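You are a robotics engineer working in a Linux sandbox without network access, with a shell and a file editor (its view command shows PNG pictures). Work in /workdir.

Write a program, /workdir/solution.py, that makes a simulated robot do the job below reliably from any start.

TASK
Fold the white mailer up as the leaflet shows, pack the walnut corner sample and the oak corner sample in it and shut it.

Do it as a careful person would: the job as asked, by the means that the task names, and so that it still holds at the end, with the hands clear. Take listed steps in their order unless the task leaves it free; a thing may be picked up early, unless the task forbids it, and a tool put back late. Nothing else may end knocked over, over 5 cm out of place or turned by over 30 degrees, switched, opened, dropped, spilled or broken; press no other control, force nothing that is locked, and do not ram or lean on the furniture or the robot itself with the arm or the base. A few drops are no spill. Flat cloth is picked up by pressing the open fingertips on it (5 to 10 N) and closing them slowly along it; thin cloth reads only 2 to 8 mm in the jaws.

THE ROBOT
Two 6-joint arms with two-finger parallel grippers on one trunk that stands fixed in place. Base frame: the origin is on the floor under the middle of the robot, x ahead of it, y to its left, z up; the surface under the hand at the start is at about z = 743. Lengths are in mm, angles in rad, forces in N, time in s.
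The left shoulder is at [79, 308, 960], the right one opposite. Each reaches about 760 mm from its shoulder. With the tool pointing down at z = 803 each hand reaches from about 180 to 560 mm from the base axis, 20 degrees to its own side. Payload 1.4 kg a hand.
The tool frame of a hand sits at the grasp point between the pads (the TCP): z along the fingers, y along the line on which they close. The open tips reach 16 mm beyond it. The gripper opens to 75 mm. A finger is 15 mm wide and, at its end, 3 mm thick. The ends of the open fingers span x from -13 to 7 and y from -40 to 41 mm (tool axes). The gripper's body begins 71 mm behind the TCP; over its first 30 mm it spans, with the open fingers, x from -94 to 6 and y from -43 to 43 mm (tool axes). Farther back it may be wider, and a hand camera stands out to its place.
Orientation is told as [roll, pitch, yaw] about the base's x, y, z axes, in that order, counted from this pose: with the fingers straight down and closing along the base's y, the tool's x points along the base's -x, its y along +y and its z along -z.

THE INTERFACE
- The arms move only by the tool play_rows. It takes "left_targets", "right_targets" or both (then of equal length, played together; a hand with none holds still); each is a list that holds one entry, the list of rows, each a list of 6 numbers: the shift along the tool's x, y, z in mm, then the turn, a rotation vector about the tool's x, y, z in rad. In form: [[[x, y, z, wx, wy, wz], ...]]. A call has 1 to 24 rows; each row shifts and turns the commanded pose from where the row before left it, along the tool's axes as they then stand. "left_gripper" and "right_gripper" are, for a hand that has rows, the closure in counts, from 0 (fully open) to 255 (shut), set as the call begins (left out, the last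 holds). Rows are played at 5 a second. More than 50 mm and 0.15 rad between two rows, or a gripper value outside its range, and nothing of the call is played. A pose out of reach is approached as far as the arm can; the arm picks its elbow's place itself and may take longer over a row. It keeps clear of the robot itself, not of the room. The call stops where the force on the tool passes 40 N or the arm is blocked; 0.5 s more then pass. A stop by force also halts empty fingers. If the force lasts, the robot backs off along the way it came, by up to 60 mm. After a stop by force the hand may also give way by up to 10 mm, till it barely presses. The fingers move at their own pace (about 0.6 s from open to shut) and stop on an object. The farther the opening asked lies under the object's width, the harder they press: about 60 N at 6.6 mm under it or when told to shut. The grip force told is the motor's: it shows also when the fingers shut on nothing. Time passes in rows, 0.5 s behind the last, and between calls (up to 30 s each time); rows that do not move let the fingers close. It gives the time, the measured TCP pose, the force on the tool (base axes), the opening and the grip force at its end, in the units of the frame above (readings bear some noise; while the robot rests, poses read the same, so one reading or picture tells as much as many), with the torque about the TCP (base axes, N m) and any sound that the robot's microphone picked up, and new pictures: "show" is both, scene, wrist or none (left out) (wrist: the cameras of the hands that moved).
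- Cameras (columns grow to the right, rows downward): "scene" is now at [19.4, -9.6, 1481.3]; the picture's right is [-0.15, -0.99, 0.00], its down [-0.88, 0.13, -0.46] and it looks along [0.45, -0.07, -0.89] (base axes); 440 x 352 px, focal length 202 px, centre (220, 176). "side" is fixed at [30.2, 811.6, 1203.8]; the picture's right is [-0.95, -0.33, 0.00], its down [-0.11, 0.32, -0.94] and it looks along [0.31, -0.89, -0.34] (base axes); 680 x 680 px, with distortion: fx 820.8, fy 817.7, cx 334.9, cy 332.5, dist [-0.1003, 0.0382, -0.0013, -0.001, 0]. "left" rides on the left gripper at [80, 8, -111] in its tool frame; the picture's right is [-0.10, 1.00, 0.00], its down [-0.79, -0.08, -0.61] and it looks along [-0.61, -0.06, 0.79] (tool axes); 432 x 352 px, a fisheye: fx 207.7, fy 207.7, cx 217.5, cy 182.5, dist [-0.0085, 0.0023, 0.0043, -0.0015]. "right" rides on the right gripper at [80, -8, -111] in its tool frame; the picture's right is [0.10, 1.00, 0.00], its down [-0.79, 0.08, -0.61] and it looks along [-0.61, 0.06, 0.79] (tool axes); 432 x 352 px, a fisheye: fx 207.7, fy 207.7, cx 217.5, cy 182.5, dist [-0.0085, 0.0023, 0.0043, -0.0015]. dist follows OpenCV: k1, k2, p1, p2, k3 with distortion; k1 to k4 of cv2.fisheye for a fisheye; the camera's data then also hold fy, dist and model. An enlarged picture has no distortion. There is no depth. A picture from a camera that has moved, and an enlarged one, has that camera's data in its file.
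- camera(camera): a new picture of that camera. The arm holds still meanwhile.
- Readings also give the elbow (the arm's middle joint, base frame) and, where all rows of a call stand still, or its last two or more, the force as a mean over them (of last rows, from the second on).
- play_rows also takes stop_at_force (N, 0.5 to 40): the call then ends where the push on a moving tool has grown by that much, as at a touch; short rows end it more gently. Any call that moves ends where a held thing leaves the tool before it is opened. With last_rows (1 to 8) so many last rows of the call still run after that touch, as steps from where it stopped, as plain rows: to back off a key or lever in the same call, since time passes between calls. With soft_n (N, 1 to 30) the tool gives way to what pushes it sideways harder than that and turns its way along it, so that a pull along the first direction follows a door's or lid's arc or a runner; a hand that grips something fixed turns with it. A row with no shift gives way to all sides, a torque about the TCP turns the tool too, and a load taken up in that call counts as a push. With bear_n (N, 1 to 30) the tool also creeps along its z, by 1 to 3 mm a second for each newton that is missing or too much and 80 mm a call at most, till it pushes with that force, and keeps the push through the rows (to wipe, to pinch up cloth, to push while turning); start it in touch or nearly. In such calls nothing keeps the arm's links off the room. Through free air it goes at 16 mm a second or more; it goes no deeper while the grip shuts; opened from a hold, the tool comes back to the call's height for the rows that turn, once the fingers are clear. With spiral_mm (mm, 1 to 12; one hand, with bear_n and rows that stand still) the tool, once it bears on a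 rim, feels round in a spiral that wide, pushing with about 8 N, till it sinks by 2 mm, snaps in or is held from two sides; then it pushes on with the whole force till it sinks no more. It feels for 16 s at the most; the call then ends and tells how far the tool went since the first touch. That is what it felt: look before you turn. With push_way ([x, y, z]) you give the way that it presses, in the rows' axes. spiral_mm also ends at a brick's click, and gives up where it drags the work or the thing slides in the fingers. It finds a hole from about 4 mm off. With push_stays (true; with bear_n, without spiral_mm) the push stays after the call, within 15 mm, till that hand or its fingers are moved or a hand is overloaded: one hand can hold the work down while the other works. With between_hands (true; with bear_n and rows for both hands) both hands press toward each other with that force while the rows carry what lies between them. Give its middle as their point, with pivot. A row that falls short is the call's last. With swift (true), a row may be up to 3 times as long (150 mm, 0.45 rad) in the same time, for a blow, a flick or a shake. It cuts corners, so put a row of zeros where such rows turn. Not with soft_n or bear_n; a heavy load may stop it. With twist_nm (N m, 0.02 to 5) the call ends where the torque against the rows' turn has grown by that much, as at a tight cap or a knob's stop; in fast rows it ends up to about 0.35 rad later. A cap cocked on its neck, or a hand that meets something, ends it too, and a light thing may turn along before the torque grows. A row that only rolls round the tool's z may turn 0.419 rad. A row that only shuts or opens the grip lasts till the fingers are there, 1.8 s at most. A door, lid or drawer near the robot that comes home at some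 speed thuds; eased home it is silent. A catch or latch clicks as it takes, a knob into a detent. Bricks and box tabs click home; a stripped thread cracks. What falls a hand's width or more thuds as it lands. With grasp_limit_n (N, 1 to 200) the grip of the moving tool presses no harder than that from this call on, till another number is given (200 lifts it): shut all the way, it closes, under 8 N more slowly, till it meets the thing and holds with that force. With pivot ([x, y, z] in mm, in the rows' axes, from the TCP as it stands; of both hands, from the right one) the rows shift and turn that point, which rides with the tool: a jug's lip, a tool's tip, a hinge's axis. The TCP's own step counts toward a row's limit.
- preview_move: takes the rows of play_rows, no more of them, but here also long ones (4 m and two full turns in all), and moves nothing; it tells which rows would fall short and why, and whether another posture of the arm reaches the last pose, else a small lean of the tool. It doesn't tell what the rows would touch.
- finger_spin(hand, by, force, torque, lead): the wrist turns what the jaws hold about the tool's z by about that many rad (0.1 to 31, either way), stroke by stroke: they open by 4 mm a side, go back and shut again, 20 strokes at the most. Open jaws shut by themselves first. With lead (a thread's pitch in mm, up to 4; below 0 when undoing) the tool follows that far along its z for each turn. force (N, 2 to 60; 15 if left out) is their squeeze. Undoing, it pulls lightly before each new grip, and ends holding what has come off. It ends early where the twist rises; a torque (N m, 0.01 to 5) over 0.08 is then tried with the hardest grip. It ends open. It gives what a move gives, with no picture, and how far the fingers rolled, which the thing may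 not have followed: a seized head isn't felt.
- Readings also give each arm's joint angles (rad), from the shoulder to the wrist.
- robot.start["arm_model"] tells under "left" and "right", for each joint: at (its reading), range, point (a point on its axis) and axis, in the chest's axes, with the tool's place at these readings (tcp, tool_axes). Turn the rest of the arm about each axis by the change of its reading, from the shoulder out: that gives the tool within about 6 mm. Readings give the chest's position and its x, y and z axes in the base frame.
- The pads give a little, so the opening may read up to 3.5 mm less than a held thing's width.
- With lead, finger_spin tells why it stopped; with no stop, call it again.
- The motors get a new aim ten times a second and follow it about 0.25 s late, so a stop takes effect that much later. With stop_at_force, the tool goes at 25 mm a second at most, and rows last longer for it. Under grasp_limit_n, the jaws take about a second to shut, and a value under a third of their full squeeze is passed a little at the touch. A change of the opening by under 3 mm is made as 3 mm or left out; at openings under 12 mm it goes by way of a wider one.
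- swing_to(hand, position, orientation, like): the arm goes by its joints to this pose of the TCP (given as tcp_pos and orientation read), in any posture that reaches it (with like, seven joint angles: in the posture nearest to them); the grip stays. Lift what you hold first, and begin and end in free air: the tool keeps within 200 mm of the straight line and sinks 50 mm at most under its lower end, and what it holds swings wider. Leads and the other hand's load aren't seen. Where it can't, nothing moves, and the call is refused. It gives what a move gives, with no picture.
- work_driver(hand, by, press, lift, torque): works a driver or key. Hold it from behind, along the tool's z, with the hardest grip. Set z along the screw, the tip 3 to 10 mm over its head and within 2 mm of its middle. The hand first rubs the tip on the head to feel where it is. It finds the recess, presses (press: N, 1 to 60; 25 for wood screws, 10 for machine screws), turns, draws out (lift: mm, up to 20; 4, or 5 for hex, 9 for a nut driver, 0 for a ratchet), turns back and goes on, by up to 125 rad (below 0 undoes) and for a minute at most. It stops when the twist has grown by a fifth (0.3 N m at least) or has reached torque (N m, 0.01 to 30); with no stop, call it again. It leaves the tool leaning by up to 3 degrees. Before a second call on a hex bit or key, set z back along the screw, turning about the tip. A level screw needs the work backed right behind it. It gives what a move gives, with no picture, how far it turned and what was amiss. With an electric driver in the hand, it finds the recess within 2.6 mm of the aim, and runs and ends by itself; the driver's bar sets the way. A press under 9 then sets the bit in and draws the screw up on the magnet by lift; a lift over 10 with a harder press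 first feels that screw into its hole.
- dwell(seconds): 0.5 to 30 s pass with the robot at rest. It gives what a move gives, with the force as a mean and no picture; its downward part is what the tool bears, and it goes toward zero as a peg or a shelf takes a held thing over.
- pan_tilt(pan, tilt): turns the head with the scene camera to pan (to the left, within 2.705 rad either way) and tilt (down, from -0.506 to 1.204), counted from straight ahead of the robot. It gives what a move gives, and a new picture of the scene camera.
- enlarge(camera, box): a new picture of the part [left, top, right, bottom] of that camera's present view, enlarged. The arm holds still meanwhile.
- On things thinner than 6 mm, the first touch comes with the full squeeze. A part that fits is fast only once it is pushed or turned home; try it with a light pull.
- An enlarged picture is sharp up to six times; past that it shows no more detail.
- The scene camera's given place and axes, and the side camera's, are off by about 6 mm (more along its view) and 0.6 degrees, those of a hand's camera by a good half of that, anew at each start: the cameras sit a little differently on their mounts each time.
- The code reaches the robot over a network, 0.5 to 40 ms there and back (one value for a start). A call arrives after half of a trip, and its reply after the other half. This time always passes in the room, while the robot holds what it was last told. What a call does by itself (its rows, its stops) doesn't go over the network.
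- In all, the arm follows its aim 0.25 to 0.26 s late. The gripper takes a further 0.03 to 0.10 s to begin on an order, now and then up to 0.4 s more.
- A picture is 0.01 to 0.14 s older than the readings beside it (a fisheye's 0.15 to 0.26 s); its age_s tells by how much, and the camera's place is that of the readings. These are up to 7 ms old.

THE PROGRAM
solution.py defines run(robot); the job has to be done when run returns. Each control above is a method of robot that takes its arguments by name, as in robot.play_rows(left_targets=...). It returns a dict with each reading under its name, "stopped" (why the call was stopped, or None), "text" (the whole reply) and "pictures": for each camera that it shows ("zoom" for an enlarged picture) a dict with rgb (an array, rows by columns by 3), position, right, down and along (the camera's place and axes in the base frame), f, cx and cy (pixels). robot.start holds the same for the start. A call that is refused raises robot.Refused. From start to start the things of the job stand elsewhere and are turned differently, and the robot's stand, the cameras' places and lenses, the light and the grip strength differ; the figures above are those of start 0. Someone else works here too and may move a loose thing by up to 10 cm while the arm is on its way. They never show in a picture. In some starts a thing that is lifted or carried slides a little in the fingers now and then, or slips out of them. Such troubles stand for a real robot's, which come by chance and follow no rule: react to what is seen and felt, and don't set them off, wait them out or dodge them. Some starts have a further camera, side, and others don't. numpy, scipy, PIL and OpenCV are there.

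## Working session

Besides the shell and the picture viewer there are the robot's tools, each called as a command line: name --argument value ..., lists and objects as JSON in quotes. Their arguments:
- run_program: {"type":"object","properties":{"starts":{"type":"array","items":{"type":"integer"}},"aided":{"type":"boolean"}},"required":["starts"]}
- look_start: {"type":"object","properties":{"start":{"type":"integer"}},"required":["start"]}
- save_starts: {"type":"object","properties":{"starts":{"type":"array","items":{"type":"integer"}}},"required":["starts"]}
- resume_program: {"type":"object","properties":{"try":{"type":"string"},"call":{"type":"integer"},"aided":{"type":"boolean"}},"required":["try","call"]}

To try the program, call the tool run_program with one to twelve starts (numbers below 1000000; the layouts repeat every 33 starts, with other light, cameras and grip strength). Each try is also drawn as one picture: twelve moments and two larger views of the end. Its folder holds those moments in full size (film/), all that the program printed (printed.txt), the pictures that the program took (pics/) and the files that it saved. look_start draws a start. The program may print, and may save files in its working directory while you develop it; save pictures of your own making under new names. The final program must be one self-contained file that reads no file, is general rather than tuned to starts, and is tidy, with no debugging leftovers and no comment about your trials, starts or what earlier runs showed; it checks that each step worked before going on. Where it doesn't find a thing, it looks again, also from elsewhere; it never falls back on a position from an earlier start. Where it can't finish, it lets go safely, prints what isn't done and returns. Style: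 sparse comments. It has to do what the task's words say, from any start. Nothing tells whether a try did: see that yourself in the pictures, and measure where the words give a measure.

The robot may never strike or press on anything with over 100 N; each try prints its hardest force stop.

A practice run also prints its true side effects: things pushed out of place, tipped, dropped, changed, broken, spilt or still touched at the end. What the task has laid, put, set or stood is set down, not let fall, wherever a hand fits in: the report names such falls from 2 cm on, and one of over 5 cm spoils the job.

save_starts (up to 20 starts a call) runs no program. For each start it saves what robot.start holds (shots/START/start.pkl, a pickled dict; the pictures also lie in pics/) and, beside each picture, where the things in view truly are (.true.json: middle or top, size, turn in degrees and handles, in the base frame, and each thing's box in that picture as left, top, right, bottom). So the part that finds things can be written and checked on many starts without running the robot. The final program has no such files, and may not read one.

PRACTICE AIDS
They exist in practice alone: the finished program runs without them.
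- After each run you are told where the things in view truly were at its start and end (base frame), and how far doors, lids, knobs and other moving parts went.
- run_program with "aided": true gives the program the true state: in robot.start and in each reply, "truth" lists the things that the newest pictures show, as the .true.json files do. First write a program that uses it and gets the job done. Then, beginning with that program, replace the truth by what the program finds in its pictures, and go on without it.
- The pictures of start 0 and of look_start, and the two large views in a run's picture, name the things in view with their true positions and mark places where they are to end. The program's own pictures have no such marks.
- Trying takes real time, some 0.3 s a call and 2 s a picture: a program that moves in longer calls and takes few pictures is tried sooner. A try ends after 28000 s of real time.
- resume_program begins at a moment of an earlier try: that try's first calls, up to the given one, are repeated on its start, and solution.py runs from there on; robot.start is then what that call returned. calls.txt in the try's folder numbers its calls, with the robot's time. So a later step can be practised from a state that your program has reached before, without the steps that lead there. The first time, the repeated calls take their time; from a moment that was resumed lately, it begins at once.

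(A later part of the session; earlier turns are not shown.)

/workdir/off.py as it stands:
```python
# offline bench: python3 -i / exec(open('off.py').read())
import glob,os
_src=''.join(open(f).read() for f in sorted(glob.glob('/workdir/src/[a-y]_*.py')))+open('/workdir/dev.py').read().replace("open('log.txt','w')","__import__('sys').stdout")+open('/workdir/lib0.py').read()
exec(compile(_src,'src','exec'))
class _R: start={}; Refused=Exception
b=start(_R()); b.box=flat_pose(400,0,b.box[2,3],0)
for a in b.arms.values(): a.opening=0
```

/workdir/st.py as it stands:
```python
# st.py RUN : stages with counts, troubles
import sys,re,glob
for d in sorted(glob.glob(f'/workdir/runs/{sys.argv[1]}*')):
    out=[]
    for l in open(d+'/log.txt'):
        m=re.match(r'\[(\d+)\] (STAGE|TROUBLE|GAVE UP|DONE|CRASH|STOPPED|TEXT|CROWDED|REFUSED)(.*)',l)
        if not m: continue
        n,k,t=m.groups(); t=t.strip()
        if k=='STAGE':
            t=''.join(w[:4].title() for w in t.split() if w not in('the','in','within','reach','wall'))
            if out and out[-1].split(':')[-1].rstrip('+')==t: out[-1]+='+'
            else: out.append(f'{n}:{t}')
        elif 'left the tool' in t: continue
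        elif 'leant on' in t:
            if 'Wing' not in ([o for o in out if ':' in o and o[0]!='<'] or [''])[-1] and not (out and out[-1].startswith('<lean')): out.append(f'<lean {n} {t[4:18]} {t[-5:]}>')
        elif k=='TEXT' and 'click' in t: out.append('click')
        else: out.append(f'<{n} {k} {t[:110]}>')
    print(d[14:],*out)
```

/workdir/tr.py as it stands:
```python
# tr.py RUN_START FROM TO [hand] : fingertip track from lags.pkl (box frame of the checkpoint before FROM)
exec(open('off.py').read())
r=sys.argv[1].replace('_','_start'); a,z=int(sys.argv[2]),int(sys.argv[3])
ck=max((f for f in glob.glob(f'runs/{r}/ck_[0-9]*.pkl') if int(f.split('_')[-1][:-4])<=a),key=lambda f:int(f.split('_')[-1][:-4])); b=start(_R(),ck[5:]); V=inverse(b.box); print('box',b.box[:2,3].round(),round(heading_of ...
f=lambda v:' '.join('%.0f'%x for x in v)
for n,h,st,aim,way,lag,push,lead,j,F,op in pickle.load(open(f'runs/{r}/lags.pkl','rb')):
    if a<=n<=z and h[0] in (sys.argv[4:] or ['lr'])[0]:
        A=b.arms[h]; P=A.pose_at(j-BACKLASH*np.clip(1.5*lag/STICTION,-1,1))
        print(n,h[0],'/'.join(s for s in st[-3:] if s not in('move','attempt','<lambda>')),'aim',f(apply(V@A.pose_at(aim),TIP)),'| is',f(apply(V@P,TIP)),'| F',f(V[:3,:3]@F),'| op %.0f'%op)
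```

resume_program --try "117_start17" --call 729 --aided true

```text
start 17: the program ran to its end; ended at 1509 s after 219 calls; force stops 0; side effects: none; picture: runs/121_start17/film.png
truly, at the start (base frame, mm): white mailer middle [315.0, -117.0, 750.0], turned -98.0 degrees; walnut corner sample middle [472.0, 144.0, 759.0], turned 0.0 degrees; white mailer inside top [319.0, -118.0, 752.0], turned -98.0 degrees; oak corner sample middle [357.0, -484.0, 759.0], turned -166.0 degrees; white mailer right outer wall middle [296.0, -256.0, 750.0], turned to 0.0 degrees (shut 90.0, open 0.0); white mailer right wall top middle [291.0, -290.0, 750.0], turned to -0.0 degrees (shut 90.0, open 0.0); white mailer left front ear middle [238.0, 30.0, 750.0], turned to -0.0 degrees (shut 90.0, open 0.0); white mailer right inner wall middle [286.0, -324.0, 750.0], turned to -0.0 degrees (shut 90.0, open 0.0); white mailer left outer wall middle [334.0, 21.0, 750.0], turned to 0.0 degrees (shut 90.0, open 0.0); white mailer left wall top middle [339.0, 56.0, 750.0], turned to -0.0 degrees (shut 90.0, open 0.0); white mailer right back ear middle [392.0, -264.0, 750.0], turned to 0.0 degrees (shut 90.0, open 0.0); white mailer right front ear middle [201.0, -237.0, 750.0], turned to -0.0 degrees (shut 90.0, open 0.0); white mailer left inner wall middle [344.0, 90.0, 750.0], turned to -0.0 degrees (shut 90.0, open 0.0); white mailer front wall middle [218.0, -104.0, 750.0], turned to 0.0 degrees (shut 90.0, open 0.0); packing work board middle [415.0, -232.0, 744.0], turned -98.0 degrees; white mailer left back ear middle [430.0, 3.0, 750.0], turned to 0.0 degrees (shut 90.0, open 0.0)
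truly, at the end (base frame, mm): white mailer middle [357.0, -90.0, 750.0], turned -99.0 degrees; walnut corner sample middle [352.0, -108.0, 762.0], turned -11.0 degrees; white mailer inside top [361.0, -90.0, 752.0], turned -99.0 degrees; oak corner sample middle [375.0, -71.0, 762.0], turned 167.0 degrees; mailer leaflet middle [542.0, -558.0, 882.0], turned -98.0 degrees; shirt mount middle [455.0, 550.0, 748.0], turned -99.0 degrees; white mailer right wall top middle [339.0, -193.0, 813.0], turned to 92.7 degrees (shut 90.0, open 0.0); white mailer right outer wall middle [339.0, -197.0, 782.0], turned to 89.6 degrees (shut 90.0, open 0.0); white mailer right front ear middle [303.0, -187.0, 781.0], turned to 89.6 degrees (shut 90.0, open 0.0); white mailer right lid wing middle [339.0, -185.0, 790.0], turned to 90.6 degrees (shut 90.0, open 0.0); white mailer right inner wall middle [340.0, -190.0, 782.0], turned to 86.6 degrees (shut 90.0, open 0.0); white mailer right back ear middle [375.0, -199.0, 780.0], turned to 89.6 degrees (shut 90.0, open 0.0); packing work board middle [416.0, -232.0, 744.0], turned -98.0 degrees; white mailer left wall top middle [374.0, 14.0, 813.0], turned to 92.4 degrees (shut 90.0, open 0.0); white mailer left front ear middle [337.0, 20.0, 781.0], turned to 89.6 degrees (shut 90.0, open 0.0); white mailer left outer wall middle [374.0, 17.0, 782.0], turned to 89.6 degrees (shut 90.0, open 0.0)
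truly, parts that move: white mailer right outer wall turns from 90 (shut) to 0 (open) degrees: 0 at the start, -0.1 to 90.5 on the way, 89.6 at the end; white mailer right wall top turns from 90 (shut) to 0 (open) degrees: -0 at the start, -0.5 to 100.3 on the way, 92.7 at the end; white mailer left front ear turns from 90 (shut) to 0 (open) degrees: -0 at the start, -6.1 to 114.1 on the way, 89.6 at the end; white mailer right inner wall turns from 90 (shut) to 0 (open) degrees: -0 at the start, -0 to 107.7 on the way, 86.6 at the end; white mailer left outer wall turns from 90 (shut) to 0 (open) degrees: 0 at the start, -0.1 to 90.5 on the way, 89.6 at the end; white mailer left wall top turns from 90 (shut) to 0 (open) degrees: -0 at the start, -0 to 98.3 on the way, 92.4 at the end; white mailer right back ear turns from 90 (shut) to 0 (open) degrees: 0 at the start, -6.8 to 165.9 on the way, 89.6 at the end; white mailer right front ear turns from 90 (shut) to 0 (open) degrees: -0 at the start, -6.1 to 156 on the way, 89.6 at the end
```

run_program --starts '[18,19,21,23,25,27]' --aided true

```text
start 18: the program ran to its end; ended at 1407 s after 833 calls; force stops 0; side effects: none; picture: runs/122_start18/film.png
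truly, at the start (base frame, mm): white mailer middle [309.0, -37.0, 741.0], turned -85.0 degrees; walnut corner sample middle [477.0, 228.0, 749.0], turned -160.0 degrees; white mailer inside top [313.0, -37.0, 742.0], turned -85.0 degrees; oak corner sample middle [371.0, -387.0, 749.0], turned -81.0 degrees; white mailer right wall top middle [324.0, -211.0, 741.0], turned to -0.0 degrees (shut 90.0, open 0.0); white mailer right inner wall middle [327.0, -245.0, 741.0], turned to -0.0 degrees (shut 90.0, open 0.0); white mailer right outer wall middle [321.0, -177.0, 741.0], turned to 0.0 degrees (shut 90.0, open 0.0); white mailer right back ear middle [417.0, -163.0, 741.0], turned to 0.0 degrees (shut 90.0, open 0.0); white mailer right front ear middle [224.0, -179.0, 741.0], turned to -0.0 degrees (shut 90.0, open 0.0); packing work board middle [432.0, -127.0, 735.0], turned -85.0 degrees; white mailer left outer wall middle [297.0, 102.0, 741.0], turned to 0.0 degrees (shut 90.0, open 0.0); white mailer left front ear middle [201.0, 89.0, 741.0], turned to -0.0 degrees (shut 90.0, open 0.0); white mailer left wall top middle [294.0, 137.0, 741.0], turned to -0.0 degrees (shut 90.0, open 0.0); white mailer left inner wall middle [292.0, 171.0, 741.0], turned to -0.0 degrees (shut 90.0, open 0.0); white mailer right lid wing middle [514.0, -141.0, 741.0], turned to 0.0 degrees (shut 90.0, open 0.0); white mailer back wall middle [407.0, -29.0, 741.0], turned to 0.0 degrees (shut 90.0, open 0.0)
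truly, at the end (base frame, mm): white mailer middle [376.0, -28.0, 741.0], turned -95.0 degrees; walnut corner sample middle [382.0, -8.0, 752.0], turned 175.0 degrees; white mailer inside top [380.0, -28.0, 742.0], turned -95.0 degrees; oak corner sample middle [378.0, -51.0, 752.0], turned -5.0 degrees; shirt mount middle [314.0, 668.0, 738.0], turned -89.0 degrees; white mailer right wall top middle [366.0, -133.0, 804.0], turned to 92.3 degrees (shut 90.0, open 0.0); mailer leaflet middle [626.0, -417.0, 872.0], turned -85.0 degrees; white mailer right front ear middle [330.0, -129.0, 772.0], turned to 89.6 degrees (shut 90.0, open 0.0); white mailer left wall top middle [385.0, 77.0, 804.0], turned to 88.2 degrees (shut 90.0, open 0.0); white mailer right outer wall middle [366.0, -136.0, 773.0], turned to 89.6 degrees (shut 90.0, open 0.0); white mailer left front ear middle [348.0, 80.0, 772.0], turned to 89.6 degrees (shut 90.0, open 0.0); white mailer right inner wall middle [367.0, -129.0, 773.0], turned to 87.0 degrees (shut 90.0, open 0.0); white mailer right lid wing middle [367.0, -125.0, 778.0], turned to 89.1 degrees (shut 90.0, open 0.0); white mailer left outer wall middle [385.0, 80.0, 773.0], turned to 89.6 degrees (shut 90.0, open 0.0); white mailer right back ear middle [403.0, -136.0, 771.0], turned to 89.6 degrees (shut 90.0, open 0.0); white mailer left inner wall middle [385.0, 73.0, 773.0], turned to 91.1 degrees (shut 90.0, open 0.0)
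truly, parts that move: white mailer right wall top turns from 90 (shut) to 0 (open) degrees: -0 at the start, -0 to 99.7 on the way, 92.3 at the end; white mailer right inner wall turns from 90 (shut) to 0 (open) degrees: -0 at the start, -0.2 to 110.4 on the way, 87 at the end; white mailer right outer wall turns from 90 (shut) to 0 (open) degrees: 0 at the start, 0 to 90.5 on the way, 89.6 at the end; white mailer right back ear turns from 90 (shut) to 0 (open) degrees: 0 at the start, -7.6 to 163.3 on the way, 89.6 at the end; white mailer right front ear turns from 90 (shut) to 0 (open) degrees: -0 at the start, -6.9 to 158.3 on the way, 89.6 at the end; white mailer left outer wall turns from 90 (shut) to 0 (open) degrees: 0 at the start, -0.1 to 92.1 on the way, 89.6 at the end; white mailer left front ear turns from 90 (shut) to 0 (open) degrees: -0 at the start, -6.9 to 113.6 on the way, 89.6 at the end; white mailer left wall top turns from 90 (shut) to 0 (open) degrees: -0 at the start, -0.3 to 98.4 on the way, 88.2 at the end

start 19: the program ran to its end; ended at 1391 s after 833 calls; force stops 0; side effects: none; picture: runs/122_start19/film.png
truly, at the start (base frame, mm): white mailer middle [346.0, 83.0, 746.0], turned -81.0 degrees; walnut corner sample middle [447.0, 436.0, 754.0], turned 119.0 degrees; white mailer inside top [350.0, 84.0, 747.0], turned -81.0 degrees; oak corner sample middle [484.0, -266.0, 754.0], turned -152.0 degrees; white mailer left inner wall middle [313.0, 290.0, 746.0], turned to -0.0 degrees (shut 90.0, open 0.0); white mailer left wall top middle [318.0, 256.0, 746.0], turned to -0.0 degrees (shut 90.0, open 0.0); white mailer left outer wall middle [324.0, 221.0, 746.0], turned to 0.0 degrees (shut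 90.0, open 0.0); white mailer left back ear middle [420.0, 232.0, 746.0], turned to 0.0 degrees (shut 90.0, open 0.0); white mailer right front ear middle [272.0, -65.0, 746.0], turned to -0.0 degrees (shut 90.0, open 0.0); white mailer left front ear middle [229.0, 201.0, 746.0], turned to -0.0 degrees (shut 90.0, open 0.0); white mailer left lid wing middle [521.0, 233.0, 746.0], turned to 0.0 degrees (shut 90.0, open 0.0); white mailer right wall top middle [374.0, -90.0, 746.0], turned to -0.0 degrees (shut 90.0, open 0.0); white mailer right outer wall middle [369.0, -55.0, 746.0], turned to 0.0 degrees (shut 90.0, open 0.0); white mailer right inner wall middle [380.0, -123.0, 746.0], turned to -0.0 degrees (shut 90.0, open 0.0); white mailer back wall middle [443.0, 99.0, 746.0], turned to 0.0 degrees (shut 90.0, open 0.0); white mailer front wall middle [250.0, 67.0, 746.0], turned to 0.0 degrees (shut 90.0, open 0.0)
truly, at the end (base frame, mm): white mailer middle [494.0, 150.0, 746.0], turned -88.0 degrees; walnut corner sample middle [480.0, 109.0, 757.0], turned 90.0 degrees; white mailer inside top [498.0, 151.0, 747.0], turned -88.0 degrees; oak corner sample middle [490.0, 147.0, 757.0], turned -87.0 degrees; white mailer left lid wing middle [488.0, 247.0, 827.0], turned to 90.2 degrees (shut 90.0, open 0.0); white mailer left wall top middle [490.0, 256.0, 809.0], turned to 92.4 degrees (shut 90.0, open 0.0); white mailer left outer wall middle [490.0, 259.0, 778.0], turned to 89.6 degrees (shut 90.0, open 0.0); white mailer left inner wall middle [491.0, 252.0, 778.0], turned to 87.0 degrees (shut 90.0, open 0.0); white mailer left back ear middle [526.0, 257.0, 776.0], turned to 89.6 degrees (shut 90.0, open 0.0); white mailer left front ear middle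 [454.0, 254.0, 776.0], turned to 89.6 degrees (shut 90.0, open 0.0); white mailer tuck flap middle [425.0, 148.0, 878.0], turned to 42.0 degrees (shut 90.0, open 0.0); white mailer lid middle [506.0, 151.0, 845.0], turned to 54.9 degrees (shut 90.0, open 0.0); white mailer back wall middle [560.0, 153.0, 778.0], turned to 91.0 degrees (shut 90.0, open 0.0); white mailer front wall middle [429.0, 148.0, 777.0], turned to 91.0 degrees (shut 90.0, open 0.0); white mailer right lid wing middle [495.0, 55.0, 827.0], turned to 93.4 degrees (shut 90.0, open 0.0); white mailer right wall top middle [499.0, 45.0, 809.0], turned to 91.6 degrees (shut 90.0, open 0.0)
truly, parts that move: white mailer left inner wall turns from 90 (shut) to 0 (open) degrees: -0 at the start, -0 to 112 on the way, 87 at the end; white mailer left wall top turns from 90 (shut) to 0 (open) degrees: -0 at the start, -0 to 98.1 on the way, 92.4 at the end; white mailer left outer wall turns from 90 (shut) to 0 (open) degrees: 0 at the start, -0.1 to 90.4 on the way, 89.6 at the end; white mailer left back ear turns from 90 (shut) to 0 (open) degrees: 0 at the start, -11.8 to 133.8 on the way, 89.6 at the end; white mailer right front ear turns from 90 (shut) to 0 (open) degrees: -0 at the start, -6.5 to 151.2 on the way, 89.6 at the end; white mailer left front ear turns from 90 (shut) to 0 (open) degrees: -0 at the start, -6.5 to 115.4 on the way, 89.6 at the end; white mailer left lid wing turns from 90 (shut) to 0 (open) degrees: 0 at the start, -11.9 to 172 on the way, 90.2 at the end; white mailer right wall top turns from 90 (shut) to 0 (open) degrees: -0 at the start, -0 to 98.4 on the way, 91.6 at the end

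start 21: the program ran to its end; ended at 1369 s after 801 calls; force stops 0; side effects: none; picture: runs/122_start21/film.png
truly, at the start (base frame, mm): white mailer middle [437.0, 242.0, 757.0], turned -49.0 degrees; walnut corner sample middle [477.0, 590.0, 765.0], turned 65.0 degrees; white mailer inside top [440.0, 245.0, 758.0], turned -49.0 degrees; oak corner sample middle [615.0, -68.0, 765.0], turned -18.0 degrees; white mailer left inner wall middle [299.0, 399.0, 757.0], turned to -0.0 degrees (shut 90.0, open 0.0); white mailer left wall top middle [322.0, 373.0, 757.0], turned to -0.0 degrees (shut 90.0, open 0.0); shirt mount middle [-1.0, 686.0, 754.0], turned -53.0 degrees; white mailer left outer wall middle [344.0, 347.0, 757.0], turned to 0.0 degrees (shut 90.0, open 0.0); white mailer left front ear middle [275.0, 280.0, 757.0], turned to -0.0 degrees (shut 90.0, open 0.0); white mailer left back ear middle [421.0, 407.0, 757.0], turned to 0.0 degrees (shut 90.0, open 0.0); white mailer left lid wing middle [505.0, 462.0, 757.0], turned to 0.0 degrees (shut 90.0, open 0.0); white mailer front wall middle [363.0, 177.0, 757.0], turned to 0.0 degrees (shut 90.0, open 0.0); shirt chart middle [261.0, 950.0, 879.0], turned -53.0 degrees
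truly, at the end (base frame, mm): white mailer middle [492.0, 307.0, 757.0], turned -67.0 degrees; walnut corner sample middle [503.0, 248.0, 768.0], turned 25.0 degrees; white mailer inside top [496.0, 308.0, 758.0], turned -67.0 degrees; oak corner sample middle [485.0, 277.0, 768.0], turned -154.0 degrees; white mailer left lid wing middle [456.0, 397.0, 845.0], turned to 89.0 degrees (shut 90.0, open 0.0); white mailer left wall top middle [452.0, 404.0, 820.0], turned to 89.8 degrees (shut 90.0, open 0.0); white mailer left outer wall middle [451.0, 407.0, 788.0], turned to 89.6 degrees (shut 90.0, open 0.0); white mailer left inner wall middle [453.0, 400.0, 789.0], turned to 89.5 degrees (shut 90.0, open 0.0); white mailer left front ear middle [418.0, 390.0, 787.0], turned to 89.6 degrees (shut 90.0, open 0.0); white mailer left back ear middle [486.0, 418.0, 787.0], turned to 89.6 degrees (shut 90.0, open 0.0); white mailer tuck flap middle [437.0, 284.0, 900.0], turned to 47.6 degrees (shut 90.0, open 0.0); white mailer lid middle [509.0, 313.0, 862.0], turned to 50.0 degrees (shut 90.0, open 0.0); white mailer front wall middle [431.0, 281.0, 788.0], turned to 90.4 degrees (shut 90.0, open 0.0); white mailer back wall middle [554.0, 332.0, 788.0], turned to 89.5 degrees (shut 90.0, open 0.0); white mailer right lid wing middle [531.0, 217.0, 845.0], turned to 89.7 degrees (shut 90.0, open 0.0); white mailer right wall top middle [533.0, 209.0, 820.0], turned to 88.1 degrees (shut 90.0, open 0.0)
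truly, parts that move: white mailer left inner wall turns from 90 (shut) to 0 (open) degrees: -0 at the start, -0 to 112.2 on the way, 89.5 at the end; white mailer left wall top turns from 90 (shut) to 0 (open) degrees: -0 at the start, -0.2 to 98.2 on the way, 89.8 at the end; white mailer left outer wall turns from 90 (shut) to 0 (open) degrees: 0 at the start, -0.1 to 90.5 on the way, 89.6 at the end; white mailer left front ear turns from 90 (shut) to 0 (open) degrees: -0 at the start, -6.9 to 112.7 on the way, 89.6 at the end; white mailer left back ear turns from 90 (shut) to 0 (open) degrees: 0 at the start, -7.8 to 132.8 on the way, 89.6 at the end; white mailer left lid wing turns from 90 (shut) to 0 (open) degrees: 0 at the start, -11.9 to 172 on the way, 89 at the end; white mailer front wall turns from 90 (shut) to 0 (open) degrees: 0 at the start, 0 to 138.1 on the way, 90.4 at the end; white mailer back wall turns from 90 (shut) to 0 (open) degrees: -0 at the start, -0 to 91.2 on the way, 89.5 at the end

start 23: the program ran to its end; ended at 256 s after 205 calls; force stops 0; side effects: none; picture: runs/122_start23/film.png
truly, at the start (base frame, mm): white mailer middle [437.0, -105.0, 749.0], turned 16.0 degrees; walnut corner sample middle [615.0, 252.0, 757.0], turned -164.0 degrees; white mailer inside top [436.0, -101.0, 750.0], turned 16.0 degrees; oak corner sample middle [455.0, -456.0, 757.0], turned -176.0 degrees; white mailer left front ear middle [333.0, -235.0, 749.0], turned to -0.0 degrees (shut 90.0, open 0.0); white mailer left outer wall middle [302.0, -143.0, 749.0], turned to 0.0 degrees (shut 90.0, open 0.0); white mailer left wall top middle [268.0, -152.0, 749.0], turned to -0.0 degrees (shut 90.0, open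 0.0); white mailer left inner wall middle [235.0, -161.0, 749.0], turned to -0.0 degrees (shut 90.0, open 0.0); white mailer front wall middle [463.0, -199.0, 749.0], turned to 0.0 degrees (shut 90.0, open 0.0); packing work board middle [453.0, -161.0, 743.0], turned -88.0 degrees; white mailer left back ear middle [281.0, -48.0, 749.0], turned to 0.0 degrees (shut 90.0, open 0.0); shirt mount middle [370.0, 592.0, 746.0], turned -91.0 degrees; white mailer back wall middle [410.0, -10.0, 749.0], turned to -0.0 degrees (shut 90.0, open 0.0); white mailer tuck flap middle [360.0, 172.0, 749.0], turned to -0.0 degrees (shut 90.0, open 0.0); white mailer right front ear middle [593.0, -162.0, 749.0], turned to -0.0 degrees (shut 90.0, open 0.0); white mailer left lid wing middle [268.0, 51.0, 749.0], turned to 0.0 degrees (shut 90.0, open 0.0)
truly, at the end (base frame, mm): white mailer middle [391.0, -48.0, 749.0], turned 2.0 degrees; walnut corner sample middle [317.0, -486.0, 757.0], turned -151.0 degrees; white mailer inside top [391.0, -44.0, 751.0], turned 2.0 degrees; oak corner sample middle [455.0, -456.0, 757.0], turned -176.0 degrees; white mailer tuck flap middle [379.0, 239.0, 749.0], turned to 0.0 degrees (shut 90.0, open 0.0); white mailer left lid wing middle [263.0, 143.0, 749.0], turned to 0.0 degrees (shut 90.0, open 0.0); shirt mount middle [370.0, 592.0, 746.0], turned -91.0 degrees; white mailer lid middle [383.0, 146.0, 749.0], turned to 0.0 degrees (shut 90.0, open 0.0); white mailer right lid wing middle [504.0, 153.0, 749.0], turned to 0.0 degrees (shut 90.0, open 0.0); white mailer left back ear middle [252.0, 43.0, 749.0], turned to 0.0 degrees (shut 90.0, open 0.0); mailer leaflet middle [632.0, -459.0, 880.0], turned -88.0 degrees; white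 mailer back wall middle [387.0, 50.0, 749.0], turned to -0.0 degrees (shut 90.0, open 0.0); white mailer left front ear middle [260.0, -150.0, 749.0], turned to -0.0 degrees (shut 90.0, open 0.0)
truly, parts that move: white mailer left front ear turns from 90 (shut) to 0 (open) degrees: -0 at the start, -0 to -0 on the way, -0 at the end; white mailer left outer wall turns from 90 (shut) to 0 (open) degrees: 0 at the start, 0 to 0 on the way, -0 at the end; white mailer left wall top turns from 90 (shut) to 0 (open) degrees: -0 at the start, -0.1 to -0 on the way, -0 at the end; white mailer left inner wall turns from 90 (shut) to 0 (open) degrees: -0 at the start, -0 to 0.1 on the way, 0.1 at the end; white mailer front wall turns from 90 (shut) to 0 (open) degrees: 0 at the start, 0 to 0 on the way, 0 at the end; white mailer left back ear turns from 90 (shut) to 0 (open) degrees: 0 at the start, 0 to 0 on the way, 0 at the end; white mailer back wall turns from 90 (shut) to 0 (open) degrees: -0 at the start, -0 to -0 on the way, -0 at the end; white mailer tuck flap turns from 90 (shut) to 0 (open) degrees: -0 at the start, -0 to -0 on the way, 0 at the end

start 25: the program ran to its end; ended at 1238 s after 763 calls; force stops 0; side effects: none; picture: runs/122_start25/film.png
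truly, at the start (base frame, mm): white mailer middle [354.0, 100.0, 750.0], turned -76.0 degrees; walnut corner sample middle [562.0, 389.0, 759.0], turned 82.0 degrees; white mailer inside top [357.0, 101.0, 752.0], turned -76.0 degrees; oak corner sample middle [475.0, -172.0, 759.0], turned 80.0 degrees; shirt mount middle [175.0, 707.0, 748.0], turned -75.0 degrees; white mailer left inner wall middle [303.0, 303.0, 750.0], turned to -0.0 degrees (shut 90.0, open 0.0); white mailer left wall top middle [312.0, 269.0, 750.0], turned to -0.0 degrees (shut 90.0, open 0.0); shirt chart middle [519.0, 849.0, 872.0], turned -75.0 degrees; white mailer right inner wall middle [404.0, -103.0, 750.0], turned to -0.0 degrees (shut 90.0, open 0.0); white mailer left outer wall middle [320.0, 236.0, 750.0], turned to 0.0 degrees (shut 90.0, open 0.0); white mailer right wall top middle [396.0, -70.0, 750.0], turned to -0.0 degrees (shut 90.0, open 0.0); white mailer left back ear middle [415.0, 254.0, 750.0], turned to 0.0 degrees (shut 90.0, open 0.0); white mailer right front ear middle [292.0, -55.0, 750.0], turned to -0.0 degrees (shut 90.0, open 0.0); white mailer left front ear middle [227.0, 207.0, 750.0], turned to -0.0 degrees (shut 90.0, open 0.0); white mailer right outer wall middle [387.0, -36.0, 750.0], turned to 0.0 degrees (shut 90.0, open 0.0)
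truly, at the end (base frame, mm): white mailer middle [395.0, 116.0, 750.0], turned -83.0 degrees; walnut corner sample middle [401.0, 92.0, 762.0], turned 7.0 degrees; white mailer inside top [399.0, 116.0, 752.0], turned -83.0 degrees; oak corner sample middle [397.0, 135.0, 762.0], turned -174.0 degrees; shirt mount middle [175.0, 707.0, 748.0], turned -75.0 degrees; white mailer left wall top middle [383.0, 220.0, 813.0], turned to 92.8 degrees (shut 90.0, open 0.0); white mailer left front ear middle [346.0, 216.0, 781.0], turned to 89.6 degrees (shut 90.0, open 0.0); white mailer left outer wall middle [383.0, 224.0, 782.0], turned to 89.6 degrees (shut 90.0, open 0.0); white mailer left inner wall middle [384.0, 216.0, 782.0], turned to 86.6 degrees (shut 90.0, open 0.0); white mailer left lid wing middle [384.0, 212.0, 787.0], turned to 89.1 degrees (shut 90.0, open 0.0); white mailer left back ear middle [419.0, 224.0, 780.0], turned to 89.6 degrees (shut 90.0, open 0.0)
truly, parts that move: white mailer left inner wall turns from 90 (shut) to 0 (open) degrees: -0 at the start, -0 to 110.9 on the way, 86.6 at the end; white mailer left wall top turns from 90 (shut) to 0 (open) degrees: -0 at the start, -0 to 98.2 on the way, 92.8 at the end; white mailer right inner wall turns from 90 (shut) to 0 (open) degrees: -0 at the start, -0.2 to 112.9 on the way, 86.8 at the end; white mailer left outer wall turns from 90 (shut) to 0 (open) degrees: 0 at the start, -0.1 to 90.5 on the way, 89.6 at the end; white mailer right wall top turns from 90 (shut) to 0 (open) degrees: -0 at the start, -0 to 98.4 on the way, 92.6 at the end; white mailer left back ear turns from 90 (shut) to 0 (open) degrees: 0 at the start, -9.6 to 134.4 on the way, 89.6 at the end; white mailer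 right front ear turns from 90 (shut) to 0 (open) degrees: -0 at the start, -7.7 to 157.7 on the way, 89.6 at the end; white mailer left front ear turns from 90 (shut) to 0 (open) degrees: -0 at the start, -7.7 to 112.7 on the way, 89.6 at the end

start 27: the program ran to its end; ended at 247 s after 145 calls; force stops 0; side effects: none; picture: runs/122_start27/film.png
truly, at the start (base frame, mm): white mailer middle [356.0, -41.0, 752.0], turned -90.0 degrees; walnut corner sample middle [670.0, 195.0, 761.0], turned -69.0 degrees; white mailer inside top [360.0, -41.0, 754.0], turned -90.0 degrees; oak corner sample middle [292.0, -321.0, 761.0], turned 17.0 degrees; white mailer right wall top middle [357.0, -216.0, 752.0], turned to -0.0 degrees (shut 90.0, open 0.0); white mailer right outer wall middle [356.0, -181.0, 752.0], turned to 0.0 degrees (shut 90.0, open 0.0); white mailer right inner wall middle [357.0, -250.0, 752.0], turned to -0.0 degrees (shut 90.0, open 0.0); white mailer right front ear middle [260.0, -176.0, 752.0], turned to -0.0 degrees (shut 90.0, open 0.0); packing work board middle [408.0, -158.0, 746.0], turned -101.0 degrees; white mailer right back ear middle [453.0, -175.0, 752.0], turned to 0.0 degrees (shut 90.0, open 0.0); white mailer front wall middle [258.0, -41.0, 752.0], turned to 0.0 degrees (shut 90.0, open 0.0); white mailer back wall middle [454.0, -40.0, 752.0], turned to -0.0 degrees (shut 90.0, open 0.0); white mailer right lid wing middle [552.0, -160.0, 752.0], turned to 0.0 degrees (shut 90.0, open 0.0); white mailer lid middle [550.0, -40.0, 752.0], turned to 0.0 degrees (shut 90.0, open 0.0); mailer leaflet middle [515.0, -490.0, 883.0], turned -101.0 degrees; white mailer left outer wall middle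 [355.0, 99.0, 752.0], turned to 0.0 degrees (shut 90.0, open 0.0)
truly, at the end (base frame, mm): white mailer middle [356.0, -41.0, 752.0], turned -90.0 degrees; walnut corner sample middle [670.0, 195.0, 761.0], turned -69.0 degrees; white mailer inside top [360.0, -41.0, 754.0], turned -90.0 degrees; oak corner sample middle [229.0, -293.0, 761.0], turned 14.0 degrees; mailer leaflet middle [515.0, -490.0, 883.0], turned -101.0 degrees; white mailer right inner wall middle [357.0, -250.0, 752.0], turned to -0.0 degrees (shut 90.0, open 0.0); white mailer left inner wall middle [355.0, 168.0, 752.0], turned to -0.0 degrees (shut 90.0, open 0.0); white mailer right wall top middle [357.0, -216.0, 752.0], turned to -0.0 degrees (shut 90.0, open 0.0); white mailer left wall top middle [355.0, 134.0, 752.0], turned to -0.0 degrees (shut 90.0, open 0.0); white mailer right front ear middle [260.0, -176.0, 752.0], turned to -0.0 degrees (shut 90.0, open 0.0); shirt mount middle [485.0, 628.0, 750.0], turned -103.0 degrees; white mailer right outer wall middle [356.0, -181.0, 752.0], turned to 0.0 degrees (shut 90.0, open 0.0); white mailer left front ear middle [258.0, 94.0, 752.0], turned to -0.0 degrees (shut 90.0, open 0.0); white mailer left outer wall middle [355.0, 99.0, 752.0], turned to 0.0 degrees (shut 90.0, open 0.0); packing work board middle [408.0, -158.0, 746.0], turned -101.0 degrees; white mailer right back ear middle [453.0, -175.0, 752.0], turned to 0.0 degrees (shut 90.0, open 0.0)
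truly, parts that move: white mailer right wall top turns from 90 (shut) to 0 (open) degrees: -0 at the start, -0 to -0 on the way, -0 at the end; white mailer right outer wall turns from 90 (shut) to 0 (open) degrees: 0 at the start, 0 to 0 on the way, 0 at the end; white mailer right inner wall turns from 90 (shut) to 0 (open) degrees: -0 at the start, -0 to -0 on the way, -0 at the end; white mailer right front ear turns from 90 (shut) to 0 (open) degrees: -0 at the start, -0 to -0 on the way, -0 at the end; white mailer right back ear turns from 90 (shut) to 0 (open) degrees: 0 at the start, 0 to 0 on the way, 0 at the end; white mailer front wall turns from 90 (shut) to 0 (open) degrees: 0 at the start, 0 to 0 on the way, 0 at the end; white mailer back wall turns from 90 (shut) to 0 (open) degrees: -0 at the start, -0 to -0 on the way, -0 at the end; white mailer right lid wing turns from 90 (shut) to 0 (open) degrees: 0 at the start, 0 to 0 on the way, 0 at the end
```

```bash
cd /workdir && grep -v "sample \[" runs/121_start17/log.txt | cut -c1-150 | head -32; python3 st.py 122
```

```text
[730] look (-0,0,-0) q82
[742] standing [ 156.8 -575.3  780.1] 92.25 0.91 893.59
[742] STAGE lay a sample flat
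[742] topple right 38.0 [ 134.9 -603.1  812.1] [ 194.8 -600.8  812.1]
[752] STAGE pack the samples
[752] pack 1 180 right 25
[752] shift left [383.2 -69.3] [405. 160.] 32.37
[762] look (0,0,-0) q82 Lwing=88
[765] STAGE pack the samples
[765] pack 1 180 right 25
[765] shift left [384.7 -69.5] [405. 175.] 32.11
[775] look (-0,1,-1) q82 Lwing=73
[778] STAGE pack the samples
[778] BACK [16.2 13.2] -5.46
[792] look (3,5,-0) q79
[795] pack 1 180 right 25
[795] shift left [370.5 -74.5] [390. 175.] 31.44
[804] picked 27.4 [  9.4 -27.2   1.3] 4.42
[820] look (-1,0,-0) q80
[823] STAGE pack the samples
[823] pack 0 180 left 25
[832] picked 27.4 [ 11.2 -28.8   0.1] 5.55
[843] TEXT left hand out of reach, approached as far as the arm can: row 1 (row 1: the arm can't take that pose from this posture; short by 0.0 mm and
[848] look (-0,-0,0) q81
[851] STAGE pack the samples
[851] pack 0 0 right 25
[861] picked 27.0 [  9.9 -28.7   3.7] 2.49
[878] look (0,0,-0) q79
[881] STAGE fold the left wing
[897] TEXT the right forearm leant on something, up to 7 N
[898] TEXT the right forearm leant on something, up to 7 N
[908] look (-2,-0,1) q80 lid=-3 Lwing=94
122_start18 55:PutSampAsid+ 106:SlidMail 175:LoosRighSide 192:LoosLeftSide 209:LoosLeftWing 227:LoosFron 250:RaisFron 268:RaisBack 305:FlatLeftWing <315 TEXT left hand out of reach, approached as far as the arm can: row 1 (row 1: the arm can't take that pose from this> 326:TurnLeftEars 346:TurnRighEars 374:LockLeftSide <506 TROUBLE the tabs did not click ['lock_left:2157', 'seat_side:1538']> 515:LockLeftSide click 596:SquaRighEars <lean 613 right forearm  o 7 N> 621:LockRighSide click 669:FoldRighWing 700:FoldLeftWing 735:PackSamp <759 TEXT right hand out of reach, approached as far as the arm can: row 1 (row 1: the arm can't take that pose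 from thi> 767:PackSamp 796:ShutLid <833 DONE >
122_start19 55:PutSampAsid+ 105:SlidMail+ 203:LoosRighSide 221:LoosLeftSide 239:LoosLeftWing 257:LoosFron 283:RaisFron 301:RaisBack 336:FlatLeftWing 356:TurnLeftEars 375:TurnRighEars 402:LockLeftSide click 474:SquaRighEars 496:LockRighSide click 546:FoldRighWing+ 605:FoldLeftWing 659:PackSamp <683 TEXT left hand out of reach, approached as far as the arm can: row 1 (row 1: the arm can't take that pose from this> 691:PackSamp 720:ShutLid <723 TEXT left hand out of reach, approached as far as the arm can: row 1 (row 1: the arm can't take that pose from this> 762:ShutLid <783 CROWDED left 327.98 ['close_lid', 'free_tuck', 'stand_by']> 807:ShutLid <833 GAVE UP could not shut the lid>
122_start21 53:SlidMail 125:LoosRighSide+ 160:LoosLeftSide 176:LoosLeftWing 193:LoosFron 221:RaisFron 240:RaisBack 276:FlatLeftWing 293:TurnLeftEars 312:TurnRighEars 339:LockLeftSide click 405:SquaRighEars <415 TEXT right hand out of reach, approached as far as the arm can: row 1 (row 1: the arm can't take that pose from thi> 429:LockRighSide click 481:FoldRighWing+ 543:FoldLeftWing 581:PackSamp <606 TEXT left hand out of reach, approached as far as the arm can: row 1 (row 1: the arm can't take that pose from this> 614:PackSamp+ 681:ShutLid <683 TEXT left hand out of reach, approached as far as the arm can: row 1 (row 1: joint 4 at its end (1 is at the should> 720:ShutLid+ <801 GAVE UP could not shut the lid>
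122_start23 55:PutSampAsid <74 TEXT left hand out of reach, approached as far as the arm can: row 1 (row 1: the arm can't take that pose from this> 82:PutSampAsid 108:SlidMail++ <163 TROUBLE the mailer is out of reach ['<lambda>:2050', 'slide:1931']> 170:SlidMail <170 TROUBLE the mailer is out of reach ['<lambda>:2050', 'slide:1931']> 177:SlidMail <177 TROUBLE the mailer is out of reach ['<lambda>:2050', 'slide:1931']> 184:SlidMail <184 TROUBLE the mailer is out of reach ['<lambda>:2050', 'slide:1931']> 191:SlidMail <191 TROUBLE the mailer is out of reach ['<lambda>:2050', 'slide:1931']> 198:SlidMail <198 TROUBLE the mailer is out of reach ['<lambda>:2050', 'slide:1931']> <205 GAVE UP could not slide the mailer within reach>
122_start25 55:PutSampAsid <66 TROUBLE a move was cut short ['<lambda>:2048', 'park:1827', 'shift_sample:1803', 'travel:934', 'move:874', '_spy_send:> 73:PutSampAsid+ 127:SlidMail+ 226:LoosRighSide 244:LoosLeftSide 262:LoosLeftWing 280:LoosFron 302:RaisFron 320:RaisBack 360:FlatLeftWing <370 TEXT left hand out of reach, approached as far as the arm can: row 1 (row 1: the arm can't take that pose from this> 377:TurnLeftEars 397:TurnRighEars 425:LockLeftSide click 496:SquaRighEars 518:LockRighSide click 564:FoldRighWing 595:FoldLeftWing 631:PackSamp++ 722:ShutLid <722 CROWDED left 648.79 ['fold_tuck', 'pinch', 'reach']> <763 DONE >
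122_start27 55:PutSampAsid+ <73 TROUBLE a place is out of the right hand's reach ['<lambda>:2048', 'park:1827', 'shift_sample:1802', 'pick:1738', 'mov> 79:PutSampAsid <84 TROUBLE a place is out of the right hand's reach ['<lambda>:2048', 'park:1827', 'shift_sample:1802', 'pick:1738', 'mov> 90:PutSampAsid <95 TROUBLE a place is out of the right hand's reach ['<lambda>:2048', 'park:1827', 'shift_sample:1802', 'pick:1738', 'mov> 101:PutSampAsid <106 TROUBLE a place is out of the right hand's reach ['<lambda>:2048', 'park:1827', 'shift_sample:1802', 'pick:1738', 'mov> 112:PutSampAsid <117 TROUBLE a place is out of the right hand's reach ['<lambda>:2048', 'park:1827', 'shift_sample:1802', 'pick:1738', 'mov> 123:PutSampAsid <128 TROUBLE a place is out of the right hand's reach ['<lambda>:2048', 'park:1827', 'shift_sample:1802', 'pick:1738', 'mov> 134:PutSampAsid <139 TROUBLE a place is out of the right hand's reach ['<lambda>:2048', 'park:1827', 'shift_sample:1802', 'pick:1738', 'mov> <145 GAVE UP could not put the samples aside>
```

```bash
cd /workdir && awk -F'[][]' '$2>=715' runs/122_start19/log.txt | grep -v "sample \[" | cut -c1-190; awk -F'[][]' '$2>=675 && $2<=722' runs/122_start21/log.txt | grep -v "sample \[" | cut -c1-230;  awk -F'[][]' '$2>=718' runs/122_start25/log.txt | grep -v "sample \[" | cut -c1-130; python3 tr.py 122_19 720 760
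```

```text
[717] look (0,-0,0) q85
[720] STAGE shut the lid
[723] TEXT left hand out of reach, approached as far as the arm can: row 1 (row 1: the arm can't take that pose from this posture; short by 0.0 mm and 0.07 rad)
[736] RELAXED left [-3. -9. -0.] ['close_lid', 'free_tuck', 'move', '<genexpr>']
[740] lid 8.0 -13.75
[741] lid 21.0 -8.43
[742] lid 34.0 -6.5
[743] lid 47.0 -4.64
[744] lid 60.0 -10.15
[745] lid 70 -11.08
[757] look (23,13,-8) q87 lid=55 tuck=48 !tuck=42
[758] look (0,-0,-0) q92 lid=55 tuck=87 Lwing=77 !Lwing=90 !tuck=42
[759] look (-0,0,-0) q87 lid=55 tuck=42 Lwing=85
[759] RELAXED left [  6. -13.   0.] ['look_at_lid', '_spy_side', 'look_from_side', 'travel']
[762] look (-1,1,-0) q93 tuck=39
[762] STAGE shut the lid
[773] RELAXED left [-4. -5. -0.] ['close_lid', 'fold_tuck', 'move', '<genexpr>']
[782] RELAXED left [-7. -3. -0.] ['close_lid', 'free_tuck', 'move', '<genexpr>']
[783] CROWDED left 327.98 ['close_lid', 'free_tuck', 'stand_by']
[785] lid 25.0 -21.03
[786] lid 33.75 -17.3
[787] lid 42.5 -13.42
[788] lid 51.25 -11.93
[789] lid 60.0 -9.49
[790] lid 70 -11.49
[802] look (61,53,5) q93 lid=54 tuck=59
[803] look (0,-1,0) q94 lid=54 Lwing=79 !Lwing=90 !tuck=54
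[804] look (-0,1,-0) q93 lid=54 tuck=60 !tuck=54
[804] RELAXED left [  9. -17.   0.] ['look_at_lid', '_spy_side', 'look_from_side', 'travel']
[807] look (-1,0,0) q95 tuck=51
[807] STAGE shut the lid
[813] lid 54.65 -16.55
[814] lid 55.98 -14.75
[815] lid 57.32 -14.17
[816] lid 58.66 -14.26
[817] lid 60.0 -13.77
[818] lid 70 -11.39
[830] look (15,4,-0) q90 lid=56 tuck=44
[830] RELAXED left [ 11. -17.   0.] ['look_at_lid', '_spy_side', 'look_from_side', 'travel']
[833] look (-2,-0,-0) q89 tuck=38
[833] GAVE UP could not shut the lid
[833] FINAL left lid wing=90.2@81 back wall=91.0@32 lid=54.9@99 tuck flap=42.0@132 right lid wing=93.4@81 wal@11 oak@11
[678] look (0,0,0) q88
[681] STAGE shut the lid
[681] RELAXED left [ 3. -7.  0.] ['fold_tuck', 'pinch', 'reach', 'travel']
[683] TEXT left hand out of reach, approached as far as the arm can: row 1 (row 1: joint 4 at its end (1 is at the shoulder); short by 0.0 mm and 0.052 rad)
[696] RELAXED left [-2. -6. -0.] ['close_lid', 'free_tuck', 'move', '<genexpr>']
[700] lid 8.0 -6.63
[701] lid 21.0 -4.44
[702] lid 34.0 0.53
[703] lid 47.0 2.19
[704] lid 60.0 4.18
[705] lid 70 -2.18
[717] look (-18,3,-10) q84 lid=57 tuck=36
[717] RELAXED left [  7. -19.   1.] ['look_at_lid', '_spy_side', 'look_from_side', 'travel']
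[720] look (-4,-3,-1) q93
[720] STAGE shut the lid
[719] look (-0,0,-0) q85
[722] STAGE shut the lid
[722] CROWDED left 648.79 ['fold_tuck', 'pinch', 'reach']
[739] RELAXED left [-3. -8. -0.] ['close_lid', 'free_tuck', 'move', '<genexpr>']
[742] lid 8.0 -7.93
[743] lid 21.0 -3.04
[744] lid 34.0 1.53
[745] lid 47.0 3.91
[746] lid 60.0 -2.38
[747] lid 70 -5.15
[759] look (-4,6,-3) q80 lid=66 tuck=-1 Rwing=77
[759] RELAXED left [  5. -11.   0.] ['look_at_lid', '_spy_side', 'look_from_side', 'travel']
[762] look (-3,0,-0) q95 lid=86 tuck=82 !tuck=89 !Rwing=91
[763] DONE
[763] FINAL left lid wing=89.1@37 back wall=91.2@32 lid=90.8@61 tuck flap=88.8@31 right lid wing=91.0@37 wal@12 oak@12
box [394.  81.] 6
722 l reach/travel aim 77 132 235 | is 74 131 235 | F -7 -4 1 | op 38
723 l reach/travel/grip aim 77 132 235 | is 76 132 236 | F 3 2 -0 | op 50
725 l fold_tuck/pinch aim 76 73 223 | is 73 71 221 | F 7 4 -3 | op 50
726 l fold_tuck/pinch/settle aim 76 73 223 | is 77 71 221 | F 7 5 -3 | op 50
727 l fold_tuck/pinch/grip aim 76 73 223 | is 77 72 222 | F 5 4 0 | op 2
728 l close_lid/fold_tuck aim 76 73 223 | is 75 71 220 | F 6 5 4 | op 2
729 l close_lid/fold_tuck aim 21 73 181 | is 12 78 176 | F -5 2 7 | op 3
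730 r reach/travel aim 36 -17 208 | is 33 -16 206 | F -8 -4 -2 | op 38
731 r reach/travel/grip aim 36 -17 208 | is 31 -16 206 | F -8 -4 -1 | op 51
732 r straddle_lid/reach/settle aim 36 -17 208 | is 31 -16 206 | F -8 -4 -3 | op 51
733 r straddle_lid/reach/settle aim 36 -17 208 | is 35 -18 205 | F -3 -2 -3 | op 51
734 r straddle_lid/reach/settle aim 36 -17 208 | is 35 -18 206 | F -2 -2 -3 | op 51
735 r close_lid/straddle_lid aim 36 -17 183 | is 26 -16 178 | F 1 -2 12 | op 51
736 l close_lid/free_tuck aim 19 73 188 | is 10 77 179 | F 4 0 -9 | op 19
737 l close_lid/free_tuck aim 11 132 188 | is 10 134 185 | F 3 1 -2 | op 19
738 l stand_by/travel aim -30 230 130 | is -22 234 127 | F -6 -0 -2 | op 19
740 r lower_lid/swing_lid aim 38 -17 173 | is 13 -13 165 | F -3 0 9 | op 34
741 r lower_lid/swing_lid aim 15 -17 162 | is -5 -9 162 | F 4 5 5 | op 34
742 r lower_lid/swing_lid aim -5 -17 146 | is -23 -7 146 | F 5 5 2 | op 34
743 r lower_lid/swing_lid aim -20 -16 126 | is -37 -5 127 | F 3 4 2 | op 37
744 r lower_lid/swing_lid aim -30 -16 105 | is -51 -13 90 | F -0 0 5 | op 37
745 r lower_lid/swing_lid aim -36 -16 87 | is -54 -18 67 | F -0 1 5 | op 37
746 r close_lid/shut_lid aim -40 -16 83 | is -53 -20 71 | F -2 1 -2 | op 37
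747 r close_lid/shut_lid aim -44 -16 81 | is -55 -23 67 | F -5 -3 2 | op 42
748 r close_lid/shut_lid aim -48 -16 78 | is -58 -23 63 | F -5 -3 3 | op 48
749 r close_lid/shut_lid aim -52 -16 75 | is -59 -23 65 | F -7 -5 4 | op 52
750 r close_lid/shut_lid aim -52 -16 67 | is -59 -23 65 | F -8 -6 8 | op 52
751 r close_lid/shut_lid aim -52 -16 67 | is -60 -22 64 | F -6 -5 12 | op 52
752 r close_lid/shut_lid aim -52 -16 92 | is -56 -13 100 | F 0 2 -3 | op 75
753 r shut_lid/lift_off aim -52 -16 92 | is -56 -13 101 | F 1 0 -3 | op 75
754 r shut_lid/lift_off aim -52 -16 137 | is -53 -10 145 | F -0 -0 -3 | op 75
755 l rest/travel aim -110 438 229 | is -112 439 229 | F -2 -4 -4 | op 19
756 r rest/travel aim -176 -452 229 | is -176 -453 225 | F -3 2 -5 | op 75
760 l look_from_side/travel aim 58 261 188 | is 59 262 188 | F -7 -5 0 | op 0
```

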